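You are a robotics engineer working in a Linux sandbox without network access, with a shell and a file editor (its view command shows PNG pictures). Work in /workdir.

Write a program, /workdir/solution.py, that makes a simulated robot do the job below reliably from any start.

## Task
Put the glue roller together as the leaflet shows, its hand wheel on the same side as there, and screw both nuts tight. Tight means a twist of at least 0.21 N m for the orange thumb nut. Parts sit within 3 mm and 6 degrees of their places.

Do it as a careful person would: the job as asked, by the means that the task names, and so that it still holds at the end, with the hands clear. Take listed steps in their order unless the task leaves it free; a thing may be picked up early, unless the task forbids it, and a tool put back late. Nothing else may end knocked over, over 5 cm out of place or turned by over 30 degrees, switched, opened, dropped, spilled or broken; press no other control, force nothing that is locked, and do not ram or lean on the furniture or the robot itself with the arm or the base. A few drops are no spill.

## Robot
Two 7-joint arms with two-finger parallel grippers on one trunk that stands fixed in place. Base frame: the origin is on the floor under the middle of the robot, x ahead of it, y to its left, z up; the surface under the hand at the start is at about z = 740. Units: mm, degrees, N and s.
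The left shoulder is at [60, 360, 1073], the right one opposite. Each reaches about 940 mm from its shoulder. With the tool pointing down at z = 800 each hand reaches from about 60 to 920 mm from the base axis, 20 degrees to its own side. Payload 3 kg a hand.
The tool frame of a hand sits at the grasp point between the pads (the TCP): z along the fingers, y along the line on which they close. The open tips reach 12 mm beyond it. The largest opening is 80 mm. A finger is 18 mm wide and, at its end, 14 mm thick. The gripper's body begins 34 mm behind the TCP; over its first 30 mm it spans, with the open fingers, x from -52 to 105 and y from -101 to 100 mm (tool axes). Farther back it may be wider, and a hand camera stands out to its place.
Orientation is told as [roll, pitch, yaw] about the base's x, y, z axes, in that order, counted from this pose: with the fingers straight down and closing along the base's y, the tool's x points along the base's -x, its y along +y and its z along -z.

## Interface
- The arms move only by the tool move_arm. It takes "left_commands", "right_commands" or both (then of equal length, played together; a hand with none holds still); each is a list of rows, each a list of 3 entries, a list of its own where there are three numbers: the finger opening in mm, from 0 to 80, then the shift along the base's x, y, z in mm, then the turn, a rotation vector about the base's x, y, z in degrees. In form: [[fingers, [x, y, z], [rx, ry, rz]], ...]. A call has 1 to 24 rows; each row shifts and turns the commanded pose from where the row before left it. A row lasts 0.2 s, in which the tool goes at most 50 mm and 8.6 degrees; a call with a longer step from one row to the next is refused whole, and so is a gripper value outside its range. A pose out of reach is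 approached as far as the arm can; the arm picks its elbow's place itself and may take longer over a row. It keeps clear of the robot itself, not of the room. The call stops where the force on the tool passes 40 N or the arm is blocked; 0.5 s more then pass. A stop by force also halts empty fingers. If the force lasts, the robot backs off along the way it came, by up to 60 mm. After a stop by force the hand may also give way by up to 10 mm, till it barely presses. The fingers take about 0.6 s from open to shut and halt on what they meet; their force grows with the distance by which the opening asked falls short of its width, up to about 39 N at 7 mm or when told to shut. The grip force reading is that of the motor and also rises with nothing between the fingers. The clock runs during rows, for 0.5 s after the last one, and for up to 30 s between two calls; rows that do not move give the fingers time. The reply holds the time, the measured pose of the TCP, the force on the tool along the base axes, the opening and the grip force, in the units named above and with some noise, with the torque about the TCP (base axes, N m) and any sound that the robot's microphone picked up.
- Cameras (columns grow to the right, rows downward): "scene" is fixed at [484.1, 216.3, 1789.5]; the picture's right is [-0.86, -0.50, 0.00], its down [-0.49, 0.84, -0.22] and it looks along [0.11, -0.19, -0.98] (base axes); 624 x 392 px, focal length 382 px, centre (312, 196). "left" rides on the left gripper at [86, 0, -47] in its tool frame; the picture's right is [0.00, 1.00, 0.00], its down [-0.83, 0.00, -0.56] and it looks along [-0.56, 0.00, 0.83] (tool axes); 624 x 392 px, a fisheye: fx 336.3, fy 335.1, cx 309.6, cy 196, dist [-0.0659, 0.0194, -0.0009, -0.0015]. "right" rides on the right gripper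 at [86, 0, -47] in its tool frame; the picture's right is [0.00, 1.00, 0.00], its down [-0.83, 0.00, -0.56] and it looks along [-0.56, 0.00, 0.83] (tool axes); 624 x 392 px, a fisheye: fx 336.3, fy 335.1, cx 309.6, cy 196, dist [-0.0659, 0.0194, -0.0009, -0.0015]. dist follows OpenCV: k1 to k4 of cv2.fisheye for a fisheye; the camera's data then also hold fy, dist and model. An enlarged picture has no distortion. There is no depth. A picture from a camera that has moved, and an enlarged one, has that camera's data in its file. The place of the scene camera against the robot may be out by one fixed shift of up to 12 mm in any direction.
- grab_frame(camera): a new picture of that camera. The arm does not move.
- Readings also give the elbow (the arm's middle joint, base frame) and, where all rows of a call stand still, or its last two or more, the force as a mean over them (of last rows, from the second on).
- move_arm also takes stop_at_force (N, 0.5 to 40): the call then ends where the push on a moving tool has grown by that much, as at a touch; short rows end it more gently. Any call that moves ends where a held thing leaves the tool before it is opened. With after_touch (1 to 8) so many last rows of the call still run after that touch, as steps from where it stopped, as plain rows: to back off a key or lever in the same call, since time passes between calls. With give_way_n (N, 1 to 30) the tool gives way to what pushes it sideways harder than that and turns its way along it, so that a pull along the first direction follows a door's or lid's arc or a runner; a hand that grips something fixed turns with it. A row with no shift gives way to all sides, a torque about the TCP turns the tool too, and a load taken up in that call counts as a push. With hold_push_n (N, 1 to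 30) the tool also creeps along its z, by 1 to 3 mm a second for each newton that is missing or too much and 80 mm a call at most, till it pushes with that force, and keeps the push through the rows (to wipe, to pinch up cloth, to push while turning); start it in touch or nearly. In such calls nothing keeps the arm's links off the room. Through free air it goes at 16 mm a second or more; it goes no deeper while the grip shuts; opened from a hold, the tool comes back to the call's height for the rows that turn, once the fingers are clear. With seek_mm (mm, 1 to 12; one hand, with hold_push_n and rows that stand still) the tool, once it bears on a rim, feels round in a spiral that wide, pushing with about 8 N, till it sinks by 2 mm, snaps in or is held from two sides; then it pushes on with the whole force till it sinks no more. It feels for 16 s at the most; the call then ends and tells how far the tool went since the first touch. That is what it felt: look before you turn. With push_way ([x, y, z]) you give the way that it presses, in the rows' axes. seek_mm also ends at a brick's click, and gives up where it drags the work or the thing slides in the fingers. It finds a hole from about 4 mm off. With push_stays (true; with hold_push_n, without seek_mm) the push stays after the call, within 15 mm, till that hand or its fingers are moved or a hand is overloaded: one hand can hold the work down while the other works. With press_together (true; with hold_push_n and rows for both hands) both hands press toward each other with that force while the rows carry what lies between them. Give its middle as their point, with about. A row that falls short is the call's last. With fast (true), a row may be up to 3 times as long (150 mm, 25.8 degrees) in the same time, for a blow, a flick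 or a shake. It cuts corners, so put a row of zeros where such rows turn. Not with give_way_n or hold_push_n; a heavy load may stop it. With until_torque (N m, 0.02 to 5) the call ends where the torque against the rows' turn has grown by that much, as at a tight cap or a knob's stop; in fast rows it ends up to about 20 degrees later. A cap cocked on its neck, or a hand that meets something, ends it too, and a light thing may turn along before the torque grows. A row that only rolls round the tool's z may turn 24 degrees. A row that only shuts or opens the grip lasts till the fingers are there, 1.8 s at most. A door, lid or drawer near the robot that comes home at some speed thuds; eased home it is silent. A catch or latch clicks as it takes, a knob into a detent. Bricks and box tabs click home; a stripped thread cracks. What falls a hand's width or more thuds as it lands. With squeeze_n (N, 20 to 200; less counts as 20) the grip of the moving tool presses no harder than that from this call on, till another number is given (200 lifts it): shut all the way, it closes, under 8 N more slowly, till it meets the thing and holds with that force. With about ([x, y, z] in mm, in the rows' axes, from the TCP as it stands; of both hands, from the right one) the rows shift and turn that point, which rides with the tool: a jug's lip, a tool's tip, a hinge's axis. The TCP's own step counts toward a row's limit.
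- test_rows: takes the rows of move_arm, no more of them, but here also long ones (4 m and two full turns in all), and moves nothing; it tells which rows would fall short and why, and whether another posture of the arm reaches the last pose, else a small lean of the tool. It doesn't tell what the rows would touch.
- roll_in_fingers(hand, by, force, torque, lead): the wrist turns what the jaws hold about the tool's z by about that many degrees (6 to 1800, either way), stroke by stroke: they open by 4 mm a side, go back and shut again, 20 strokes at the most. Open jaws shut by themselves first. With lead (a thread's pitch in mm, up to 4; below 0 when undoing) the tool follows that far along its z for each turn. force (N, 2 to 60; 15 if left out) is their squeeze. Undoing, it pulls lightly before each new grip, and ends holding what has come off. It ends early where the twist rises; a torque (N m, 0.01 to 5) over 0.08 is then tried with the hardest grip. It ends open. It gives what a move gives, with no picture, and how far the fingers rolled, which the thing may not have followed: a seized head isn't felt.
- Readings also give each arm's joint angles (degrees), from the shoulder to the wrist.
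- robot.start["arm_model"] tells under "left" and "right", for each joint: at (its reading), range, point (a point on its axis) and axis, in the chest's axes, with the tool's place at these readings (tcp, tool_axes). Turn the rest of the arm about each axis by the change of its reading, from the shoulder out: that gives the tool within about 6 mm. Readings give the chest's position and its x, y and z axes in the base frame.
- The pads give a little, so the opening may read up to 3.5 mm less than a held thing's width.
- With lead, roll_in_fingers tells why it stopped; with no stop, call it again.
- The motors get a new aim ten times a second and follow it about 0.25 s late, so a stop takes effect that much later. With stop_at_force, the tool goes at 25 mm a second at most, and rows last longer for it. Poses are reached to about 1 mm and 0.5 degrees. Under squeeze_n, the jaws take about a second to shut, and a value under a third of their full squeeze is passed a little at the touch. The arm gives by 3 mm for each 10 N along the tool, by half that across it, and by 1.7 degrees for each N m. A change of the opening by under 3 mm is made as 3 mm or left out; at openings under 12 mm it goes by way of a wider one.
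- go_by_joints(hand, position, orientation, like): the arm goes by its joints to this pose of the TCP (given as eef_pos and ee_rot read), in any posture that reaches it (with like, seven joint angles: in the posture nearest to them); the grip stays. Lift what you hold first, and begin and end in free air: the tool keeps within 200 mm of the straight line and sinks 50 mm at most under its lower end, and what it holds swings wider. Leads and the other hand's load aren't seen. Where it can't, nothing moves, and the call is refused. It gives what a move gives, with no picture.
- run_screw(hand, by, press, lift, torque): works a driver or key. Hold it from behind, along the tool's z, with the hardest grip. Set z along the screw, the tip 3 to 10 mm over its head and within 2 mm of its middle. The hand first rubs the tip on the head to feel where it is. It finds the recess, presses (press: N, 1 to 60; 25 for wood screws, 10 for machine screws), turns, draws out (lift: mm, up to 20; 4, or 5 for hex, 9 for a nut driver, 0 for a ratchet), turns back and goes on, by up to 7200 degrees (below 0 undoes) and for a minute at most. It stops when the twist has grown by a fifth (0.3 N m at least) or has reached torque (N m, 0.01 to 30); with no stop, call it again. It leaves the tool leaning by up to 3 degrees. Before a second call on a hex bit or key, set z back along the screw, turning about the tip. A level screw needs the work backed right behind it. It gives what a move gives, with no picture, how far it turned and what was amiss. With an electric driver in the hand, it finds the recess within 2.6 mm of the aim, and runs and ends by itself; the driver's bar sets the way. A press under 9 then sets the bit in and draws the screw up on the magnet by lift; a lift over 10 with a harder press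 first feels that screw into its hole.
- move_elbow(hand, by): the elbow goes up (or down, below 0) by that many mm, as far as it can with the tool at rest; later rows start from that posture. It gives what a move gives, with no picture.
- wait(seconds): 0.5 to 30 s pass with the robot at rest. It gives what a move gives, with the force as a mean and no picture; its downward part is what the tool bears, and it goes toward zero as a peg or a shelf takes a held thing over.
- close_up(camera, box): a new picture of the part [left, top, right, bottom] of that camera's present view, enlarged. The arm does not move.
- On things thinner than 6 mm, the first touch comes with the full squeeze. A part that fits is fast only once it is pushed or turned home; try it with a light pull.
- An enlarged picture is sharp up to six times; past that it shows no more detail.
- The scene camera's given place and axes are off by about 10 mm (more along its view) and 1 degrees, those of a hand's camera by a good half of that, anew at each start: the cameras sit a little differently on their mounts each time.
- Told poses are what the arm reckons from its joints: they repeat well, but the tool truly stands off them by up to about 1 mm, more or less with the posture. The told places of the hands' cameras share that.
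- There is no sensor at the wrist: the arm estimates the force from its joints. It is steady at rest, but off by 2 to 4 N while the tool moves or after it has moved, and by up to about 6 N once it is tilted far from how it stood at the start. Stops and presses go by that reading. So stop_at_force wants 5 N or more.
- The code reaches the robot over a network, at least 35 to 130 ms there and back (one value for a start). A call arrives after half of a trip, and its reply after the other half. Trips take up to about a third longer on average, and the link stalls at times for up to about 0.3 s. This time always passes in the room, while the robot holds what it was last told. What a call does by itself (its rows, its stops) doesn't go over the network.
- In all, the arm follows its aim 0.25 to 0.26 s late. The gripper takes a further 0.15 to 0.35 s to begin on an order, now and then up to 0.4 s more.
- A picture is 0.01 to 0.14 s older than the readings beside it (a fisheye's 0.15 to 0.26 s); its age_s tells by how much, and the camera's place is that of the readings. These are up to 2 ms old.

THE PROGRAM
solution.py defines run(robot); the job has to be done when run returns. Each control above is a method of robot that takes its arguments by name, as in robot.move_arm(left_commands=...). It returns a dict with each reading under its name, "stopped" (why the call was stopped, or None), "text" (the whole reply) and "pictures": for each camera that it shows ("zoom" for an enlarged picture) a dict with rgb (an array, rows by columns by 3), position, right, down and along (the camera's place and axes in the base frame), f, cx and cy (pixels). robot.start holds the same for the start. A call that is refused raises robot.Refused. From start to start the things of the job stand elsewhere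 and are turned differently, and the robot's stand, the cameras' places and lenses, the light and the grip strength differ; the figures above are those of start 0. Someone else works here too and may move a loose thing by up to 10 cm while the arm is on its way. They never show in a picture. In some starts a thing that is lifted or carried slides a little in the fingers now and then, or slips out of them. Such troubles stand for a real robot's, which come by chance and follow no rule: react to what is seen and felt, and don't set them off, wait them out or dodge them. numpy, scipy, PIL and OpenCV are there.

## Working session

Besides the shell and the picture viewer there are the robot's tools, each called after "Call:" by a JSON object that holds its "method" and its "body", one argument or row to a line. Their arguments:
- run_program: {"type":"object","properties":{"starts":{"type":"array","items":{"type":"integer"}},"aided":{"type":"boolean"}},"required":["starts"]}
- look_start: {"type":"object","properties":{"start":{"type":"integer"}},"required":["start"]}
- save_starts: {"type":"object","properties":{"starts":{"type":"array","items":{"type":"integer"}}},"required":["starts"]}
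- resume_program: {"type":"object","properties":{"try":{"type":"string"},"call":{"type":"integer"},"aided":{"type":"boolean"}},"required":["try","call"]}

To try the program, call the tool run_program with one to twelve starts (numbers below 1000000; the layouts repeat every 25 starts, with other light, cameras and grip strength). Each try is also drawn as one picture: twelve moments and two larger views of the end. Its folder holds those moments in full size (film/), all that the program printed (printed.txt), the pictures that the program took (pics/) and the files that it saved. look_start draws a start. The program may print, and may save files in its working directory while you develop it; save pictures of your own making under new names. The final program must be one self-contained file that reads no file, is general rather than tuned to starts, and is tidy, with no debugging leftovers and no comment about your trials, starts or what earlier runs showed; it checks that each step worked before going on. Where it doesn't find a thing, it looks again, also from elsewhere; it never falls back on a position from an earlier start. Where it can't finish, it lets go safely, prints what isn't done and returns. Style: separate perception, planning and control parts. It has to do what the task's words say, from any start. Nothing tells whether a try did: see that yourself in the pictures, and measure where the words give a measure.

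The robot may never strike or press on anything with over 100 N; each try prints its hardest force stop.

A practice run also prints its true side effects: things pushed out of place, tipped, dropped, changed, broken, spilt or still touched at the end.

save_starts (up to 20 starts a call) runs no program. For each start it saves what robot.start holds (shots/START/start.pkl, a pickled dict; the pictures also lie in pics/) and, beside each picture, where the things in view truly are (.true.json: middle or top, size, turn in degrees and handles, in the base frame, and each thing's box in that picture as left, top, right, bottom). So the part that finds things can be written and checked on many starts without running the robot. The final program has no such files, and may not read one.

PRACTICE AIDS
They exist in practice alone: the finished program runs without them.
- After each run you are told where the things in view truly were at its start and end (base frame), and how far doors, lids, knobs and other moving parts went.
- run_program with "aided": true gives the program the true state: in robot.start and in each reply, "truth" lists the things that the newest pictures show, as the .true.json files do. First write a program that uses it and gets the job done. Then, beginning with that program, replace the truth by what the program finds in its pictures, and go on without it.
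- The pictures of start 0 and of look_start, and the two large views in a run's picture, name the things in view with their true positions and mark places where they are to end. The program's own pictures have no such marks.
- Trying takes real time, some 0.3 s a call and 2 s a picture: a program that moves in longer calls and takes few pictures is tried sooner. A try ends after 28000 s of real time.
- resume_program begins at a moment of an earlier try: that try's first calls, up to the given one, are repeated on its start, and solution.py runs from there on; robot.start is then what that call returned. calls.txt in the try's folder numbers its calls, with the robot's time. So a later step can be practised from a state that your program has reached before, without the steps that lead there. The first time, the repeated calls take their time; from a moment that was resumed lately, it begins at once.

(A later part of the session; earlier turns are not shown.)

```bash
cd /workdir && cat src/34_drag.py src/40_control.py src/60_handling.py src/70_job.py
```

```text
# ======================================================================================
# Planning: sliding the frame to where both hands can work on it from straight above
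# ======================================================================================
EASY_REACH, FULL_REACH = 750.0, 815.0
FRAME_PIVOT, FRAME_GYRATION = np.array([0.0, -15.0]), 100.0
FRAME_RIM = np.array([point for a, b in itertools.pairwise(2 * rectangle(-100, 100, -88, 52))
                      for point in np.linspace(a, b, 20, endpoint=False)][:80])
STUDS = np.array([(x, y) for x in SIDES for y in (-POST_Y, POST_Y)])
PULL_STEP, PULL_STEPS = 10.0, 20


def flat(place):
    return np.array([place[0, 3], place[1, 3], heading(place)])


def unflat(state):
    return shift(*state[:2], TABLE_TOP) @ turn(EZ, state[2])


def spots_of(states, points):
    """Where points of the frame lie for each of its states (x, y, heading)."""
    turned = np.exp(1j * np.radians(states[..., 2:])) * (points[:, 0] + 1j * points[:, 1])
    return states[..., None, :2] + np.stack([turned.real, turned.imag], -1)


def pulled(states, handle, moves):
    """The frame's states after a point of it has made short moves; it swings round that point as friction wants."""
    at, pivot = np.moveaxis(spots_of(states, np.array([handle, FRAME_PIVOT])), -2, 0)
    lever = at - pivot
    swing = (lever[..., 0] * moves[..., 1] - lever[..., 1] * moves[..., 0]) / (
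        FRAME_GYRATION ** 2 + (lever ** 2).sum(-1))
    after = states + np.degrees(swing)[..., None] * EZ
    after[..., :2] += at + moves - spots_of(after, handle[None])[..., 0, :]
    return after


class Dragging:
    """Looks for a few straight pulls that bring the frame within easy reach without touching anything."""

    def __init__(self, frame, others, fine_arm, heavy_arm):
        self.frame, self.arms = frame, (fine_arm, heavy_arm)
        self.others = [thing for thing in others if not thing.step]
        self.all_others = others
        self.relief = Relief(self.others)
        self.margins = self.relief.margins(self.relief.heights == 0)
        self.loose = np.array([thing.centre[:2] for thing in self.others if thing.kind.grips]).reshape(-1, 2)

    def shortfall(self, states):
        """By how much the studs or the middle lie beyond easy reach."""
        spans = [np.linalg.norm(spots_of(states, points) - arm.kinematics.shoulder[:2], axis=-1).max(-1)
                 for arm, points in zip(self.arms, (STUDS, np.zeros((1, 2))))]
        return np.maximum(np.array(spans) - EASY_REACH, 0).sum(0)

    def awkwardness(self, states):
        gaps = np.linalg.norm(spots_of(states, STUDS)[..., None, :] - self.loose, axis=-1).min(-2)
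        return self.shortfall(states) + (np.maximum(135 - gaps, 0) ** 2).sum(-1) / 150

    def margin(self, states):
        return self.margins[self.relief.cells(spots_of(states, FRAME_RIM))].min(-1)

    def pulls(self, states, handle):
        """The states along pulls in every direction from each state, and whether each can be reached."""
        moves = np.array(circle((0, 0), PULL_STEP, 24))
        now, wanted = np.repeat(states[:, None], len(moves), 1), np.minimum(self.margin(states), 10)[:, None]
        tracks, able = [now], [np.ones(now.shape[:2], bool)]
        for count in range(PULL_STEPS):
            now = pulled(now, handle, moves)
            tracks.append(now)
            able.append(able[-1] & (self.margin(now) >= np.minimum(wanted + 0.4 * count, 10 + 0.4 * count)))
        tracks = np.stack(tracks, 2)
        at = spots_of(tracks, handle[None])[..., 0, :]
        reached = [np.logical_and.accumulate(np.linalg.norm(at - arm.kinematics.shoulder[:2], axis=-1) < FULL_REACH, 2)
                   for arm in self.arms]
        return tracks, np.stack(able, 2) & np.any(reached, 0)

    def first_pulls(self):
        """Pulls (handle, states on the way) that begin the best series of pulls, best first."""
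        states, costs, firsts, results = flat(self.frame.pose)[None], np.zeros(1), [None], []
        present = self.awkwardness(states)[0]
        for _ in range(4):
            options = []
            for handle in np.array([(x, 0.0) for x in SIDES]):
                tracks, able = self.pulls(states, handle)
                spent = costs[:, None, None] + 4 + 0.15 * np.arange(PULL_STEPS + 1) + np.zeros(able.shape)
                totals = spent + self.awkwardness(tracks)
                options += [(totals[k], spent[k], tracks[k], firsts[k[0]] or (handle, tracks[k[:2]][:k[2] + 1]))
                            for k in map(tuple, np.argwhere(able)) if k[2] > 1 and k[2] % 2 == 0]
            kept = {}
            for option in sorted(options, key=lambda option: option[0]):
                if len(kept) < 150:
                    kept.setdefault(tuple(np.round(option[2] / (20, 20, 10))), option)
            if not kept:
                break
            totals, costs, states, firsts = zip(*kept.values())
            costs, states = np.array(costs), np.array(states)
            results += [(total, first) for total, first in zip(totals, firsts) if total < present - 6]
        return list({id(first): first for _, first in sorted(results, key=lambda result: result[0])}.values())

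    def plan(self):
        """The arm, its grasp and stance, and the frame's poses for the next pull; None if no pull helps."""
        site = lying_site(self.frame, self.all_others)
        for handle, states in self.first_pulls()[:40]:
            poses, options = [unflat(state) for state in states], []
            grasps = [grasp for grasp in grasps_of(FRAME) if grasp.tool[0, 3] * handle[0] > 0]
            for arm in self.arms:
                for grasp, rough in zip(grasps, rough_costs(arm, site, grasps)):
                    stance = best_stance(arm, site, grasp, rough)
                    way = [place @ grasp.tool for place in poses]
                    if stance and Obstacles(self.others).way_room(
                            arm.kinematics, way[::2], [(hand_solids(FULL_OPENING, FULL_OPENING), np.eye(4))], 9) > 8:
                        strain = arm.kinematics.postures(way).cost.max()
                        options.append((grasp.cost + stance.cost + strain, arm, grasp, stance))
            if options:
                return (*min(options, key=lambda option: option[0])[1:], poses)
        return None


# ======================================================================================
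# Control: one arm's moves, grip and pictures
# ======================================================================================
class Setback(Exception):
    """A step did not work out; it may be tried again after a new look."""


class Arm:
    """Keeps the pose that the arm was last told (aim), what it reads, and what it holds."""

    def __init__(self, robot, side):
        self.robot, self.side = robot, side
        start = robot.start
        chest = pose(start["chest position"], np.array(start["chest axes"]).T)
        self.kinematics = Kinematics(start["arm_model"][side], chest)
        self.read(start)
        self.aim, self.opening = self.tool, min(self.gap, FULL_OPENING)
        self.camera = Camera(start["pictures"][side], self.tool)
        self.load, self.grasp = None, None

    def read(self, reply):
        def value(name):
            return np.array(reply[f"{self.side}_{name}"], float)

        rotation = Rotation.from_euler("xyz", value("ee_rot"), degrees=True).as_matrix()
        self.tool = pose(value("eef_pos"), rotation) @ DOWN
        self.gap, self.force, self.moment = float(value("finger_gap")), value("contact_force"), value("moment")
        self.stopped, self.report = reply["stopped"], reply["text"]

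    @property
    def hand(self):
        return hand_solids(round(self.gap), round(self.gap))

    def bodies(self):
        return [(self.hand, np.eye(4))] + ([(self.load.solids, inverse(self.grasp.tool))] if self.load else [])

    def _send(self, rows, **options):
        """Play rows; False if the arm stopped or fell short."""
        try:
            self.read(self.robot.move_arm(**{f"{self.side}_commands": rows}, **options))
        except self.robot.Refused as refusal:
            raise Setback(f"a move was refused: {refusal}") from refusal
        return not self.stopped and "out of reach" not in self.report

    def follow(self, way, step=45.0, **options):
        """Go through these poses in rows of at most `step` mm; False if the arm did not get there."""
        rows = []
        for goal in way:
            start = self.aim
            distance, angle = difference(start, goal)
            count = int(max(distance / step, angle / 8.3)) + 1
            for share in np.arange(1, count + 1) / count:
                between = blend(start, goal, share)
                move = (between[:3, 3] - self.aim[:3, 3]).round(1)
                spin = rotation_vector(between @ inverse(self.aim))
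                rows.append([self.opening, move.tolist(), spin.tolist()])
                self.aim = pose(self.aim[:3, 3] + move, between[:3, :3])
        for first in range(0, len(rows), 24):
            if not self._send(rows[first:first + 24], **options):
                self.aim = self.tool
                return False
        return True

    def feel_to(self, goal, step=5.0, force=12.0):
        """Go there slowly; False at a touch."""
        return self.follow([goal], step, stop_at_force=force)

    def set_fingers(self, opening):
        self.opening = float(np.clip(opening, 0, FULL_OPENING))
        self._send([[self.opening, [0, 0, 0], [0, 0, 0]]])

    def holds(self):
        return self.load is not None and -4.5 < self.gap - self.grasp.width < 3

    def screw(self, **options):
        try:
            self.read(self.robot.roll_in_fingers(hand=self.side, **options))
        except self.robot.Refused as refusal:
            raise Setback(f"turning was refused: {refusal}") from refusal
        self.aim, self.opening = self.tool, min(self.gap, FULL_OPENING)

    def photograph(self, point, radius):
        """An enlarged picture of what lies within the radius round a point."""
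        view = self.tool @ self.camera.mount @ self.camera.correction
        seen = apply(inverse(view), point)
        middle = np.clip(self.camera.pixels(seen), 30, PICTURE_SIZE - 30)
        half = max(50.0, self.camera.focal[0] * np.arctan(radius / np.linalg.norm(seen)))
        box = np.r_[np.maximum(middle - half, 0), np.minimum(middle + half, PICTURE_SIZE)]
        shot = self.robot.close_up(camera=self.side, box=box.astype(int).tolist())["pictures"]["zoom"]
        self.camera.note(shot, self.tool)
        return Picture(shot, self.camera, self.hand)


# ======================================================================================
# Handling: taking a part, lining it up by sight, putting it in, and checking it
# ======================================================================================
NEARLY = np.array([3, 3, 3, 3, 3, 3])
LINED_UP = 0.35


class Handler:
    def __init__(self, bench):
        self.bench = bench

    def take(self, thing, arm, grasp, stance):
        """Check from just above that the thing still lies there, and grip it."""
        bench, kind = self.bench, thing.kind
        arm.set_fingers(stance.opening)
        bench.travel(arm, backed_off(stance.tool, HOVER))
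        picture = arm.photograph(thing.centre, kind.shape.radius + 20)
        match = fit(kind, thing.pose, [picture], ON_TABLE if kind.stands else NEARLY, 4, bench.others(thing))
        tool = stance.tool
        if match.seen > 0.2:
            if match.score < GOOD_SCORE:
                raise Setback(f"the {kind.name} is not where it was")
            place = on_table(match.pose) if kind.stands else Obstacles(bench.others(thing)).rested(kind, match.pose)
            tool, thing.pose = place @ inverse(thing.pose) @ tool, place
        arm.aim = picture.tool
        if not (arm.feel_to(backed_off(tool, 25)) and arm.feel_to(backed_off(tool, 4)) and arm.feel_to(tool, 1.5, 7)):
            if difference(arm.tool, tool)[0] > 2.5:
                raise Setback(f"the fingers met something on their way to the {kind.name}")
            arm.follow([backed_off(arm.tool, 0.8)])
        arm.set_fingers(0)
        arm.load, arm.grasp = thing, Grasp(inverse(thing.pose) @ arm.tool, grasp.width)
        if not arm.holds():
            raise Setback(f"the fingers did not close on the {kind.name}")

    def lift(self, arm):
        if not arm.follow([shift(z=5) @ arm.aim], 2.5) or not arm.follow([shift(z=HOVER - 5) @ arm.aim], 10):
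            raise Setback(f"the {arm.load.kind.name} did not come up")
        self.see_load(arm, arm.photograph(apply(arm.tool, 15 * EZ), arm.load.kind.shape.radius + 25), 3)

    def see_load(self, arm, picture, reach):
        """Note how the part sits between the pads."""
        thing, across = arm.load, np.abs(arm.grasp.tool[:3, 1]) > 0.7
        spread = np.r_[2.0, 2.0, 2.0, np.where(across, 3.0, 0.25)]
        start = picture.tool @ inverse(arm.grasp.squared().tool)
        match = fit(thing.kind, start, [picture], spread, reach, self.bench.others())
        if not arm.holds() or match.score < GOOD_SCORE:
            raise Setback(f"the {thing.kind.name} is not in the fingers as it should be")
        thing.pose, arm.grasp = match.pose, Grasp(inverse(match.pose) @ picture.tool, arm.grasp.width)

    def see_frame(self, picture, reach, blockers):
        """The frame's pose as this picture shows it."""
        frame = self.bench.frame
        match = fit(FRAME, frame.pose, [picture], ON_TABLE, reach, self.bench.others(frame) + blockers)
        if match.score < GOOD_SCORE:
            raise Setback("the frame is not where it was")
        self.bench.set_frame(match.pose)
        return match.pose

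    def misfit(self, arm, wanted, reach):
        """The move that would bring the held part to the wanted pose in the frame."""
        picture = arm.photograph(apply(arm.tool, 25 * EZ), 75)
        self.see_load(arm, picture, reach)
        return self.see_frame(picture, reach, [arm.load]) @ wanted @ inverse(arm.load.pose)

    def line_up(self, arm, entry):
        """Bring the held part to a pose in the frame, correcting by sight till it is there."""
        tool = self.bench.frame.pose @ entry @ arm.grasp.tool
        self.bench.travel(arm, raised(tool, arm.bodies()))
        move = self.misfit(arm, entry, 4)
        for _ in range(5):
            goal = move @ arm.aim
            height = max(arm.aim[2, 3] - goal[2, 3], 3.0)
            if not arm.follow([shift(1.5, 1.5, height) @ goal, shift(z=height) @ goal], 5) or not arm.feel_to(goal):
                raise Setback(f"the {arm.load.kind.name} met something above its place")
            move = self.misfit(arm, entry, 1.5)
            corners = apply(arm.load.pose, arm.load.solids.corners)
            lower = corners[corners[:, 2] < corners[:, 2].min() + 8]
            if np.abs(apply(move, lower) - lower)[:, :2].max() < LINED_UP * (1 + arm.load.kind.shape.radius // 40):
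                break
        return (move @ arm.load.pose)[2, 3] - arm.load.pose[2, 3]

    def lower(self, arm, depth):
        """Sink by that much, slowly at both ends; give how much of it is left after a touch."""
        start, level = arm.aim, arm.tool[2, 3]
        for until, step in ((min(depth, 7), 1.0), (depth - 3, 4.0), (depth, 1.0)):
            if start[2, 3] - until < arm.aim[2, 3] - 0.2 and not arm.feel_to(shift(z=-until) @ start, step, 6):
                return depth - (level - arm.tool[2, 3])
        return 0.0

    def let_go(self, arm, opening):
        arm.set_fingers(opening)
        arm.load = None
        if not arm.feel_to(backed_off(arm.aim, HOVER)):
            raise Setback("the fingers caught on their way out")

    def put_in(self, arm, step, stance):
        thing, seat = arm.load, inverse(self.bench.frame.pose) @ stance.rest
        rise = self.line_up(arm, shift(z=step.entry) @ seat)
        beyond = 0.0 if stance.fall else 1.0
        if self.lower(arm, step.entry - rise - stance.fall + beyond) > 2 + beyond:
            raise Setback(f"the {thing.kind.name} stuck on its way in")
        self.let_go(arm, stance.opening)
        thing.pose = self.bench.frame.pose @ seat
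        self.confirm(arm, thing, seat)
        thing.step = step

    def confirm(self, arm, thing, seat):
        picture = arm.photograph(thing.centre, 70)
        frame = self.see_frame(picture, 2, [])
        fit(thing.kind, frame @ seat, [picture], NEARLY, 2, self.bench.others(thing))

    def put_down(self, arm, stance):
        thing = arm.load
        self.bench.travel(arm, shift(z=8) @ stance.tool)
        self.lower(arm, 8.0 if stance.fall else 9.0)
        self.let_go(arm, stance.opening)
        thing.pose = stance.rest

    def drag(self, arm, grasp, stance, poses):
        frame = self.bench.frame
        self.take(frame, arm, grasp, stance)
        arm.load, start = None, arm.aim
        way = [pose(start[:3, 3] - (poses[0] @ grasp.tool)[:3, 3]) @ place @ grasp.tool for place in poses[1:]]
        arm.follow(way, 5.0, stop_at_force=32)
        self.bench.set_frame(arm.tool @ inverse(arm.grasp.tool))
        self.let_go(arm, stance.opening)
        self.bench.measure_frame(arm, 3)


# ======================================================================================
# The job
# ======================================================================================
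class Job:
    def __init__(self, robot):
        self.bench = Bench(robot)
        self.handler = Handler(self.bench)

    def arm_for(self, *kinds):
        return self.bench.nearest_arm(np.mean([thing.centre for thing in self.bench.all_of(*kinds)], 0))

    def bring_frame_near(self):
        bench = self.bench
        for _ in range(5):
            dragging = Dragging(bench.frame, bench.others(bench.frame), self.arm_for(NUT, BAR, CAP),
                                self.arm_for(STEEL, RUBBER))
            pull = dragging.plan()
            if pull is None:
                return
            self.handler.drag(*pull)

    def advance(self, step):
        """Take a part to its seat or, where that can't be done in one go, to a better place."""
        bench, handler = self.bench, self.handler
        loose = [thing for thing in bench.all_of(step.kind) if not thing.step]
        plans = {thing: plan_transfer(bench.arms, step.kind, lying_site(thing, bench.others(thing)),
                                      seat_site(step, bench.frame, bench.others(thing))) for thing in loose}
        thing = min(loose, key=lambda thing: plans[thing].cost if plans[thing] else np.inf)
        if plan := plans[thing]:
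            handler.take(thing, plan.arm, plan.grasp, plan.take)
            handler.lift(plan.arm)
            stance = plan_leaving(plan.arm, plan.arm.grasp, seat_site(step, bench.frame, bench.others()))
            handler.put_in(plan.arm, step, stance)
            return True
        others = bench.others(thing)
        for site in resting_sites(thing, others, bench.nearest_arm(thing.centre).kinematics.shoulder):
            if plan := plan_transfer(bench.arms, step.kind, lying_site(thing, others), site):
                handler.take(thing, plan.arm, plan.grasp, plan.take)
                handler.lift(plan.arm)
                handler.put_down(plan.arm, plan_leaving(plan.arm, plan.arm.grasp, site))
                return False
        raise Setback("no way to take it")
```

```bash
cd /workdir && cat src/50_survey.py; cat dev.py; cat res.py pr.sh ed.py
```

```text
# ======================================================================================
# The bench: what is known to be where, and the looks that keep that true
# ======================================================================================
WORK_AREA = np.array([(490.0, -570.0), (990.0, 570.0)])
PARTS = [step.kind for step in STEPS]
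BOARDS = (ROLLER_BOARD, BEARING_BOARD)
SURE_SCORE = 0.63
MOST_ODDNESS = 2.0


def oddness(patch, kind):
    """How unlike that kind of part a patch is: 0 at best, inf for the wrong colour."""
    sides = np.sort(kind.shape.solids.high - kind.shape.solids.low)
    usual = sides[1] * sides[2] * (0.6 if kind.rolls else 0.9)
    if patch.colour == kind.colour or {patch.colour, kind.colour} == {"gold", "orange"}:
        return abs(np.log(patch.area / usual)) + (patch.colour != kind.colour)
    return np.inf


class Bench:
    def __init__(self, robot):
        self.arms = [Arm(robot, "left"), Arm(robot, "right")]
        self.things = []
        self.survey_eyes = {}

    def all_of(self, *kinds):
        return [thing for thing in self.things if thing.kind in kinds]

    @property
    def frame(self):
        return self.all_of(FRAME)[0]

    def others(self, *left_out):
        held = [arm.load for arm in self.arms]
        return [thing for thing in self.things if thing not in left_out and thing not in held]

    def nearest_arm(self, point):
        return min(self.arms, key=lambda arm: np.linalg.norm(point[:2] - arm.kinematics.shoulder[:2]))

    def missing(self):
        return [kind for kind in dict.fromkeys(PARTS) if len(self.all_of(kind)) < PARTS.count(kind)]

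    def set_frame(self, place):
        self.frame.pose = on_table(place)
        for thing in self.things:
            if thing.step:
                thing.pose = self.frame.pose @ thing.step.seat

    @staticmethod
    def rest_pose(arm):
        x, y, _ = arm.kinematics.shoulder
        return shift(x + 390, y + 160 * np.sign(y), TABLE_TOP + 310) @ DOWN

    def is_parked(self, arm):
        return difference(arm.aim, self.rest_pose(arm))[0] < 20

    def park(self, arm):
        if not self.is_parked(arm):
            self._travel(arm, self.rest_pose(arm))

    def travel(self, arm, goal):
        """Bring the tool to the goal, with the other arm out of the way."""
        for other in self.arms:
            if other is not arm:
                self.park(other)
        self._travel(arm, goal)

    def _travel(self, arm, goal):
        arm.aim = arm.tool
        way = plan_route(arm, Obstacles(self.others()), goal)
        if way is None:
            raise Setback("no free way leads there")
        if not arm.follow(way, 35.0) or (difference(arm.aim, goal)[0] > 0.5 and not arm.feel_to(goal)):
            raise Setback(f"the {arm.side} arm was stopped on its way: {arm.stopped or 'out of reach'}")

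    def go_and_see(self, arm, point, radius, distance, earlier=(), blockers=()):
        """Go where the camera sees round the point; False if there is no such place."""
        obstacles = Obstacles(self.others())
        tool = plan_view(arm, obstacles, Obstacles(blockers), point, 0.5 * radius, distance, earlier)
        if tool is None:
            tool = plan_view(arm, obstacles, Obstacles([]), point, 0.2 * radius, distance, earlier)
        if tool is not None:
            self.travel(arm, tool)
        return tool is not None

    def first_look(self):
        """Find the leaflet and the frame, with the hand higher than anything on the table."""
        for (ahead, aside), arm in itertools.product(((560, 70), (500, 200), (620, 0)), self.arms):
            side = np.sign(arm.kinematics.shoulder[1])
            self.travel(arm, shift(ahead, side * aside, TABLE_TOP + 320) @ turn(EZ, -side * aside / 8)
                        @ turn(EY, -20) @ DOWN)
            picture = arm.photograph(np.array([830, 0, TABLE_TOP + 20]), 290)
            reds = sorted(colour_patches(picture, ["red"], height=TABLE_TOP + 30), key=lambda patch: -patch.area)
            places = {FRAME: [seed for red in reds[:2] for seed in grid(red.centre[:2] - 72, red.centre[:2] + 72, 48)],
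                      LEAFLET: grid((800, -300), (1150, 300), 36)}
            for kind, seeds in places.items():
                if seeds and not self.all_of(kind):
                    match = search(kind, seeds, [picture], 24, blockers=self.things)
                    if match.score > GOOD_SCORE and match.seen > 0.3:
                        self.things.append(Thing(kind, on_table(match.pose)))
            if len(self.all_of(FRAME, LEAFLET)) == 2:
                return
        raise Setback("the frame or the leaflet is not to be seen")

    def measure_frame(self, arm, count):
        """Look at the frame from several sides, which also tells how the camera sits on the hand."""
        pictures, sightings, blockers = [], [], self.others(self.frame)
        views = itertools.cycle([((0, -18, 50), 135, 320), ((-45, 0, 85), 90, 175), ((45, 0, 85), 90, 175)])
        for spot, radius, distance in itertools.islice(views, count):
            point = apply(self.frame.pose, spot)
            if self.go_and_see(arm, point, 0.7 * radius, distance, [picture.eye for picture in pictures]):
                picture = arm.photograph(point, radius)
                match = search(FRAME, [self.frame.centre], [picture], 18, blockers=blockers)
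                if match.score > GOOD_SCORE and same_pose(FRAME, match.pose, self.frame.pose, 30, 15):
                    pictures.append(picture)
                    sightings.append(match.pose)
        match = calibrate(pictures, sightings, blockers) if len(pictures) > 1 else None
        if match is None or match.score <= GOOD_SCORE:
            raise Setback("the frame is not where it was")
        self.set_frame(match.pose)

    def photograph_patch(self, arm, patch, waiting, count, distance, earlier=()):
        """Get that many pictures of a patch, and on the way of the waiting ones that show well."""
        tall = self.all_of(FRAME, LEAFLET) if patch.colour else []
        while len(patch.pictures) < count:
            eyes = list(earlier) + [picture.eye for picture in patch.pictures]
            if not self.go_and_see(arm, patch.centre, patch.radius, distance, eyes, tall):
                return
            eye = (arm.tool @ arm.camera.mount)[:3, 3]
            for other in [patch] + waiting:
                sight = eye - other.centre
                if other is patch or (
                        len(other.pictures) < count and np.linalg.norm(sight) < 1.35 * distance
                        and angle_between(sight, EZ) < 52
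                        and all(angle_between(sight, picture.eye - other.centre) > 28 for picture in other.pictures)
                        and in_sight(arm, arm.tool, other.centre, 0.7 * other.radius, Obstacles(tall))):
                    other.pictures.append(arm.photograph(other.centre, other.radius))

    def look_over(self, arm, low, high):
        """Look over this arm's share of a rectangle of the table; give the unexplained patches in it."""
        tiles = [Patch(None, np.r_[middle, TABLE_TOP + 10], 0, 165) for middle in grid(low, high, 270)
                 if self.nearest_arm(middle) is arm]
        for k, tile in enumerate(tiles):
            eyes = self.survey_eyes.setdefault(tuple(np.round(tile.centre / 100)), [])
            self.photograph_patch(arm, tile, [] if eyes else tiles[k + 1:], 1, 320, eyes)
            eyes += [picture.eye for picture in tile.pictures]
        tiles = [tile for tile in tiles if tile.pictures]
        if tiles:
            self.find_furniture(arm, [tile.pictures[0] for tile in tiles])
        return self.patches_in(tiles)

    def find_furniture(self, arm, pictures):
        leaflet = self.all_of(LEAFLET)[0]
        match = fit(LEAFLET, leaflet.pose, pictures, ON_TABLE, 5, self.others(leaflet))
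        if match.score > GOOD_SCORE:
            leaflet.pose = on_table(match.pose)
        if all(self.nearest_arm(board.centre) is not arm for board in self.all_of(*BOARDS)):
            seeds = [seed for seed in grid(WORK_AREA[0] + 90, WORK_AREA[1] - 90, 60) if self.nearest_arm(seed) is arm]
            matches = {kind: search(kind, seeds, pictures, 30) for kind in BOARDS if not self.all_of(kind)}
            kind = max(matches, key=lambda kind: matches[kind].score + 0.12 * (kind is ROLLER_BOARD), default=None)
            if kind and matches[kind].score > 0.35:
                self.things.append(Thing(kind, on_table(matches[kind].pose)))

    def patches_in(self, tiles):
        colours = sorted({kind.colour for kind in PARTS})
        return [patch for tile in tiles for patch in colour_patches(tile.pictures[0], colours, self.others())
                if np.abs(patch.centre - tile.centre).max() < tile.radius
                and (patch.centre[:2] > WORK_AREA[0]).all() and (patch.centre[:2] < WORK_AREA[1]).all()]

    def explained(self, patch):
        return any(thing.solids.distance(apply(inverse(thing.pose), patch.centre[None]))[0] < 10
                   or np.linalg.norm(thing.centre - patch.centre) < 18
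                   for thing in self.all_of(*PARTS) if thing in self.others())

    def survey(self):
        self.first_look()
        patches = []
        for arm in self.arms:
            self.measure_frame(arm, 6)
            patches += self.look_over(arm, *WORK_AREA)
        self.identify(patches)

    def identify(self, found):
        """Find out which missing parts the patches are, the likeliest ones first."""
        patches = []
        for patch in sorted(found, key=lambda patch: -patch.area):
            if not any(other.colour == patch.colour and np.linalg.norm(other.centre - patch.centre) < 20
                       for other in patches):
                patch.radius = 1.15 * patch.radius + 30
                patches.append(patch)

        def least_oddness(patch):
            return min([oddness(patch, kind) for kind in self.missing()], default=np.inf)

        for limit in (0.7, MOST_ODDNESS):
            for arm in sorted(self.arms, key=self.is_parked):
                while mine := sorted([patch for patch in patches if least_oddness(patch) < limit
                                      and self.nearest_arm(patch.centre) is arm and not self.explained(patch)],
                                     key=lambda patch: (-len(patch.pictures), least_oddness(patch))):
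                    patches.remove(mine[0])
                    self.photograph_patch(arm, mine[0], mine[1:], 2, 290)
                    self.recognise(arm, mine[0])
                    mine[0].pictures.clear()

    def recognise(self, arm, patch):
        """Note the missing part that a patch turns out to be; a doubtful one gets a second look."""
        kinds = [kind for kind in self.missing() if oddness(patch, kind) < MOST_ODDNESS]
        obstacles = Obstacles(self.others())
        for second_look in (False, True):
            if len(patch.pictures) < 2:
                return
            matches = {kind: search(kind, [patch.centre], patch.pictures, 56 if kind.rolls else 24,
                                    (0, 7, 14) if kind.rolls else (0, BOARD_THICKNESS), self.others(),
                                    partial(obstacles.bear, kind))
                       for kind in kinds}
            kinds = sorted((kind for kind in kinds if matches[kind].score > 0.35 and matches[kind].tint > 0.15),
                           key=lambda kind: -matches[kind].score)
            for kind in kinds:
                match = matches[kind]
                if obstacles.bear(kind, match.pose) and match.seen > (0.3 if second_look else 0.6) and match.score > (
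                        SURE_SCORE - 0.08 * (second_look + kind.rolls)):
                    self.things.append(Thing(kind, obstacles.rested(kind, match.pose)))
                    return
            if not kinds or second_look:
                return
            eyes = [picture.eye for picture in patch.pictures]
            centre = apply(matches[kinds[0]].pose, kinds[0].shape.centre)
            patch = Patch(patch.colour, centre, patch.area, kinds[0].shape.radius + 25)
            self.photograph_patch(arm, patch, [], 2, 250, eyes)
import pickle,time,sys,glob,json
from lib import *
from sheet import sheet
np.set_printoptions(precision=2,suppress=True,linewidth=170)
def rpy(T): return Rotation.from_matrix(T[:3,:3]).as_euler('xyz',degrees=True)
def show(T): return f'{T[:3,3]} {rpy(T)}'
def draw(pic,items,z=1,flip=True):
    im=cv2.resize(pic.rgb[:,:,::-1],None,fx=z,fy=z,interpolation=cv2.INTER_CUBIC)
    cols=[(255,255,0),(255,0,255),(0,255,0),(0,0,255)]
    for j,(kind,T) in enumerate(items):
        s=kind.shape;idx=s.facing(apply(inverse(T),pic.eye));P=apply(T,s.points[idx])
        for u in pic.project(P[pic.shows(P)]):cv2.circle(im,tuple(int(a) for a in ((u+.5)*z-.5)*16),12,cols[j%4],-1,cv2.LINE_AA,4)
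    return np.ascontiguousarray(im[::-1,::-1]) if flip else im
KINDS={k.name:k for k in (FRAME,LEAFLET,BEARING_BOARD,ROLLER_BOARD,*PARTS)}
class Run:
    def __init__(s,name):
        s.dir=sorted(glob.glob(f'/workdir/runs/{name}*'))[-1] if not str(name).startswith('/') else name
        s.log=pickle.load(open(s.dir+'/log.pkl','rb'));s.files=sorted(glob.glob(s.dir+'/pics/*_zoom.png'),key=lambda f:int(f.split('/')[-1].split('_')[0]))
        s.files=s.files[len(s.files)-len(s.log['pictures']):];s.start=int(s.dir.split('start')[-1].split('_')[0]);s.events=s.log['events']
    def pic(s,n,final=False):
        m=s.log['pictures'][n];cam=Camera.__new__(Camera);cam.correction,cam.certainty,cam.mount=s.log['cameras'][m['side']] if final else (m['correction'],m['certainty'],m['mount'])
        T=m['told'];shot=dict(rgb=cv2.imread(s.files[n])[:,:,::-1].copy(),f=m['focal'],cx=m['middle'][0],cy=m['middle'][1],position=T[:3,3],right=T[:3,0],down=T[:3,1],along=T[:3,2])
        p=Picture(shot,cam,hand_solids(round(m['gap']),round(m['gap'])));p.number=n;return p
    def things(s): return [Thing(KINDS[n],T,STEPS[k] if k is not None else None) for n,T,k in s.log['things']]
    def sheet(s,numbers,out='tmp/a.png',cols=4,scale=.7,marks=True):
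        ims=[];labels=[]
        for n in numbers:
            ev=[e for e in s.events if n in e['pictures'] and 'kind' in e] if marks else []
            best={}
            for e in ev:
                if e['kind'] not in best or len(e['pictures'])<=2:best[e['kind']]=e
            ims.append(draw(s.pic(n),[(KINDS[e['kind']],e['pose']) for e in best.values()]));labels.append(f'{n} '+' '.join(f"{e['kind'][:6]} {e['score']:.2f}" for e in best.values()))
        sheet(ims,out,cols,scale,labels)
"""res.py RUN STATE files...: build with that state embedded"""
import sys,pickle,base64,glob,subprocess
d=sorted(glob.glob(f'/workdir/runs/{sys.argv[1]}*'))[-1];s=pickle.load(open(d+'/log.pkl','rb'))['states'][sys.argv[2]]
open('/workdir/tmp/blob.py','w').write(f'_BLOB = {base64.b64encode(pickle.dumps(s))!r}\n')
subprocess.run(['python3','build.py','hooks.py','tmp/blob.py']+sys.argv[3:]);print(d,'call',s['call'])
#!/bin/bash
# pr.sh RUN [from-pattern] : print a run's log from a pattern on
sed -n "/${2:-STATE}/,\$p" runs/$1*/printed.txt | grep -v "^ *$\|~~\^\|, in g$\|r = f(" | sed 's/  */ /g; s/ r[0-9]*\]/]/' | cut -c1-${3:-230}
def sub(f,a,b,n=1):
    f='/workdir/'+f
    s=open(f).read(); assert s.count(a)>=1,(f,a[:60]); assert n==0 or s.count(a)==1,('many',f,a[:60]); open(f,'w').write(s.replace(a,b))
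def cut(f,a,b,new):
    """replace from the start of a up to (not including) b"""
    f='/workdir/'+f
    s=open(f).read(); assert s.count(a)==1,(f,a[:60],s.count(a)); i=s.index(a); j=s.index(b,i+len(a)) if b else len(s); open(f,'w').write(s[:i]+new+s[j:])
```

View /workdir/start0/pics/000_scene.png

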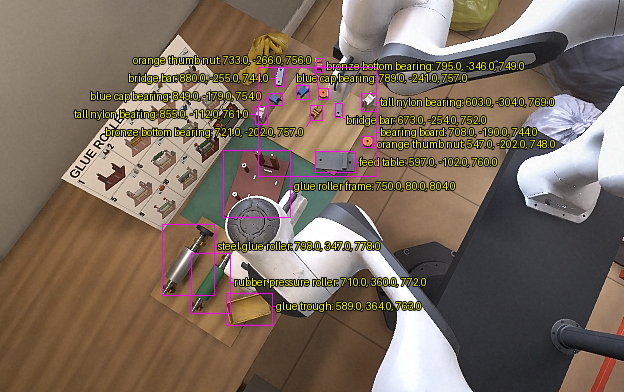

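```bash
cd /workdir && ls runs; ls runs/017*; ./pr.sh 017 | head -120; cat tab.py; ls shots shots/10 shots/10/pics
```

```text
002_start1
004_start5
005_start5
006_start5
007_start5
008_start5
009_start5
010_start5
011_start0
011_start10
011_start23
012_start23
013_start10
013_start23
014_start10
015_start10
016_start10
017_start10
calls.txt
film
film.png
log.pkl
moves.txt
pics
printed.txt
solution.py
[89 0s] STATE surveyed
[89 0s] drag [766.21 -39.24 -93.49] to [688.35 0.04 -62.12]
[89 0s] take frame [748.25 -38.14 804. ] left w12 tcp[-72. -20.5 108.1] lean 0 open 30 cost 0.6+0.4
[93 183s] fit frame p[0] 0.74 seen 1.00 tint 0.87 [763.26 -39.28 739.45] [ -0.13 0.01 -93.13] moved [ 0.22 -2.94 -0.55] [-0.13 0.01 0.36]
[97 189s] take -> gap 11.9 F[0.3 0.8 0.3] M[-0.25 -0.03 0.08] tcp[-72.21 -19.74 108.1 ]
[102 200s] search frame p[1] 0.76 seen 1.00 tint 1.00 [690.67 1.52 739.87] [ -0.04 0.07 -61.76] 
[104 206s] search frame p[2] 0.75 seen 0.92 tint 0.96 [689.62 0.29 740.18] [ -0.16 -0.03 -61.88] 
[106 209s] search frame p[3] 0.73 seen 0.92 tint 0.97 [689.62 0.01 739.92] [ -0.13 -0.02 -61.47] 
[106 209s] fit frame p[1, 2, 3] 0.75 seen 0.95 tint 1.00 [690.17 0.75 740.01] [ -0.1 0.01 -61.88] moved [0.01 0.08 0.01] [-0.1 0.01 -0.04]
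[106 209s] calibrated [2.98 1.59 6.36] [-0.22 -0.01 -0.1 ] sd [0.43 0.22 0.28] [0.02 0.1 0.15]
[106 209s] drag -> [690.17 0.75 -61.88]
[106 209s] STATE dragged
[106 209s] take glue trough [619.08 349.59 762.85] left w58 tcp[-0.85 0. 20.15] lean 10 open 76 cost 0.5+0.6
[111 226s] fit glue trough p[4] 0.71 seen 1.00 tint 0.83 [619.83 349.82 748.22] [ -0.32 -0.01 -135.25] moved [-0.7 0.37 0.22] [-0.32 -0.01 0.01]
[115 232s] take -> gap 57.6 F[0. 0.5 2.1] M[-0.14 -0.05 0.24] tcp[-2.01 -0.6 20.3 ]
[118 235s] fit glue trough p[5] 0.65 seen 1.00 tint 0.80 [618.94 350.7 788.45] [ -0.04 -0.55 -135.61] moved [-0.04 -1.12 0.39] [-0.05 -0.52 0.01]
[118 235s] lift -> gap 57.6 F[ 0.9 0.1 -0.8] M[-0.21 -0.16 0.02] tcp[-1.79 0.51 19.92] [ 0.05 -9.48 -0.01] x[-0.71 -0.7 0.01]
[118 235s] put_in glue trough lean 9 fall 0.0 open 68 cost 0.9
[120 240s] fit glue trough p[6] 0.47 seen 1.00 tint 0.97 [690. 1.45 895.49] [ -0.09 1.22 -61.66] moved [-1.39 0.01 0.3 ] [-0.06 1.25 0.16]
[120 240s] fit frame p[6] 0.72 seen 0.28 tint 0.90 [690.91 1.07 739.93] [ -0.1 0.06 -61.92] moved [ 0.07 0.8 -0.07] [-0.1 0.06 -0.03]
[120 240s] misfit -> [ 0.79 -0.12 -138.57] [-1.02 -0.54 -0.26]
[124 248s] fit glue trough p[7] 0.59 seen 0.73 tint 0.96 [690.31 2.26 755.88] [ -0.06 -0.06 -61.78] moved [-1.17 0.1 -0.11] [-0.04 -0.18 0.04]
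[124 248s] fit frame p[7] 0.65 seen 0.16 tint 0.57 [690.33 1.63 740.05] [ 0.01 0.01 -61.84] moved [-0.77 -0.24 0.05] [0.01 0.01 0.08]
[124 248s] misfit -> [ 0.01 -0.65 1.16] [ 0.09 -0.03 -0.06]
[125 250s] lower -> 6.8 left 0.0 F[0.5 0.3 6.1]
[128 254s] fit frame p[8] 0.65 seen 0.37 tint 0.67 [690.19 1.69 739.78] [ -0.04 0.03 -61.87] moved [-0.12 -0.09 -0.22] [-0.04 0.03 -0.03]
[128 254s] fit glue trough p[8] 0.56 seen 0.78 tint 0.93 [690.62 2.85 752.38] [ -0.43 -2.29 -61.81] moved [-0.82 0.91 2.6 ] [-0.39 -2.31 0.06]
[128 254s] STATE step0
[128 254s] take bronze bearing [ 685.32 -250.3 757. ] right w19 tcp[ 0. -6. 11.] lean 0 open 37 cost 1.0+0.5
[134 274s] fit bronze bearing p[9] 0.84 seen 0.90 tint 0.90 [ 684.83 -249.07 756.09] [ 0.68 0.08 -60.24] moved [-1.31 0.18 -0.91] [0.68 0.08 0.19]
[138 280s] take -> gap 18.7 F[ 0.2 1.3 -0.7] M[-0.25 0.11 -0.09] tcp[ 0.25 5.81 11. ]
[141 282s] fit bronze bearing p[10] 0.84 seen 0.94 tint 0.93 [ 684.46 -249.36 796.62] [ 0.13 0.18 -59.88] moved [ 0.3 -1.21 -0.45] [ 0.06 -0.16 0.5 ]
[141 282s] lift -> gap 18.7 F[ 0.7 0.1 -1.2] M[ 0. 0.15 -0.12] tcp[ 0.05 7.03 11.44] [-0. 0.25 89.5 ] x[ 0.5 -0.86 -0. ]
[141 282s] put_in bronze bearing lean 0 fall 38.3 open 29 cost 4.4
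[144 289s] fit bronze bearing p[11] 0.71 seen 0.94 tint 0.90 [656.18 65.04 903.8 ] [ -0.45 -0.17 117.56] moved [ 0.18 0.03 -0.01] [-0.43 -0.14 -0.04]
[144 289s] fit frame p[11] 0.78 seen 0.71 tint 0.82 [692.45 1.17 739.33] [ 0.16 0.01 -61.71] moved [ 1.53 1.74 -0.67] [0.16 0.01 0.17]
[144 289s] misfit -> [ 1.84 -0.65 -39.47] [-0.28 0.18 0.74]
[147 293s] fit bronze bearing p[12] 0.70 seen 0.98 tint 0.90 [658.28 64.8 864.38] [ 0.14 0.01 118.41] moved [ 0.03 0.1 -0.07] [ 0.13 -0.16 -0. ]
[147 293s] fit frame p[12] 0.79 seen 0.54 tint 0.95 [692.91 1.04 739.19] [ 0.15 0. -61.56] moved [ 0.33 0.34 -0.81] [0.15 0. 0.15]
[147 293s] misfit -> [ 0.05 -0.61 -0.18] [ 0.15 -0.25 0.02]
[150 295s] fit bronze bearing p[13] 0.71 seen 0.98 tint 0.87 [658.03 64.08 864.59] [ -0.33 -0.2 118.44] moved [ 0.02 0.07 -0.05] [-0.01 -0.17 0.03]
[150 295s] fit frame p[13] 0.80 seen 0.54 tint 0.95 [693.07 0.99 739.72] [ 0.14 -0.01 -61.56] moved [ 0.13 0.12 -0.28] [ 0.14 -0.01 0.01]
[150 295s] misfit -> [0.46 0.09 0.12] [-0.27 0.07 0.01]
[153 297s] fit bronze bearing p[14] 0.71 seen 0.98 tint 0.87 [658.59 64.62 864.33] [ -0.29 -0.19 118.41] moved [ 0.05 -0.08 0.04] [ 0.04 -0.16 0. ]
[153 297s] fit frame p[14] 0.78 seen 0.54 tint 0.95 [692.72 1.29 739.53] [ 0.11 -0.01 -61.55] moved [-0.44 -0.16 -0.47] [ 0.11 -0.01 0.01]
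[153 297s] misfit -> [-0.39 -0.12 0.19] [-0.26 0.07 0.04]
[156 299s] fit bronze bearing p[15] 0.70 seen 0.98 tint 0.90 [658.63 63.83 864.39] [ 0.22 0.03 118.84] moved [ 0.03 -0.05 0.01] [ 0.05 -0.15 -0.06]
[156 299s] fit frame p[15] 0.79 seen 0.55 tint 0.95 [693.29 0.91 739.12] [ 0.16 -0.01 -61.58] moved [ 0.61 0.32 -0.88] [ 0.16 -0.01 -0.03]
[156 299s] misfit -> [ 0.08 0.26 -0.29] [ 0.2 -0.33 -0.42]
[159 302s] fit bronze bearing p[16] 0.71 seen 0.98 tint 0.90 [658.26 63.82 864.23] [ -0.47 0.27 118.39] moved [ 0.01 0. -0.01] [-0.07 -0.15 0.01]
[159 302s] fit frame p[16] 0.80 seen 0.55 tint 0.95 [693.09 1.19 739.23] [ 0.14 -0. -61.58] moved [-0.34 -0.04 -0.77] [ 0.14 -0. 0. ]
[159 302s] misfit -> [ 0.29 0.55 -0.01] [0.07 0.42 0.03]
[162 308s] lower -> 43.7 left 0.0 F[-0.3 1.3 -1.7]
[165 311s] fit frame p[17] 0.76 seen 0.42 tint 0.91 [692.63 0.93 739.01] [ 0.18 -0.03 -61.63] moved [ 0.01 -0.52 -0.99] [ 0.18 -0.03 -0.05]
[165 311s] fit bronze bearing p[17] 0.88 seen 0.35 tint 0.00 [658.72 64.64 781.77] [ -0.13 0.11 117.56] moved [ 0.15 -0.57 -0.2 ] [ 0.05 0.08 -0.81]
[165 311s] STATE step1
[165 311s] take bronze bearing [ 567.49 -344.86 752.72] right w36 tcp[ 9.03 0. 10.76] lean 8 open 54 cost 4.0+0.6
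[170 325s] fit bronze bearing p[18] 0.74 seen 1.00 tint 0.40 [ 567.12 -344.99 751.74] [ -6.4 -31.83 13.44] moved [-0.86 -0.04 -0.63] [-6.17 -0.08 0.25]
[174 331s] take -> gap 35.6 F[-0.4 0.1 0.8] M[-0.1 -0.01 -0.07] tcp[ 8.52 0.06 11.1 ]
[177 334s] fit bronze bearing p[19] 0.66 seen 0.97 tint 0.33 [ 566.06 -345.34 792.12] [ -5.67 -28.6 11.88] moved [-1.98 0.14 -0.18] [-0.02 3.42 -0.7 ]
[177 334s] lift -> gap 35.6 F[ 0. 0.6 -0.9] M[-0.11 0.02 -0.1 ] tcp[ 9.81 0.04 11.89] [-0.22 36.53 0.67] x[0.86 0.18 0.48]
[177 334s] put_down [ 757.02 -493.98 749. ] [ 0. 0. 90.] lean 37
[182 349s] lower -> 9.0 left 0.0 F[0.4 0.3 1.5]
[184 352s] take bronze bearing [ 757.02 -493.98 749. ] right w19 tcp[ 0. 6. 11.] lean 0 open 37 cost 1.0+0.4
[188 364s] fit bronze bearing p[20] 0.32 seen 1.00 tint 0.00 [ 755.39 -497.47 745.46] [-3.92 0.3 90.28] moved [-3.5 1.63 -3.54] [-3.92 0.29 0.29]
Traceback (most recent call last):
 File "solution.py", line 1988, in advance
 handler.take(thing, plan.arm, plan.grasp, plan.take)
 File "solution.py", line 1851, in take
 raise Setback(f"the {kind.name} is not where it was")
<run_path>.Setback: the bronze bearing is not where it was
[188 364s] done 2
import json,glob,sys
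def things(s):
    out={}
    for f in glob.glob(f'shots/{s}/pics/*.true.json'):
        for t in json.load(open(f))['things']:
            out[(t['name'],tuple(t['centre']))]=t
    return list(out.values())
if __name__=='__main__':
  import collections
  D=collections.defaultdict(list)
  for s in list(range(28))+[50,51]:
    for t in things(s): D[t['name']].append((s,t))
  for n,L in D.items():
    print(n,len(L),set(tuple(t['size']) for s,t in L), set(k for s,t in L for k in t))
    print('  ',' | '.join(f"{s}:{t['centre'][0]:.0f},{t['centre'][1]:.0f},{t['centre'][2]:.0f} y{t['yaw']:.0f}"+(f" T{t['tilt']}" if t.get('tilt') else '') for s,t in L))
shots:
0
1
10
11
12
13
14
15
16
17
18
19
2
20
21
22
23
24
25
26
27
3
4
5
50
51
6
7
8
9

shots/10:
pics
start.pkl

shots/10/pics:
000_left.json
000_left.png
000_left.true.json
000_right.json
000_right.png
000_right.true.json
000_scene.json
000_scene.png
000_scene.true.json
```

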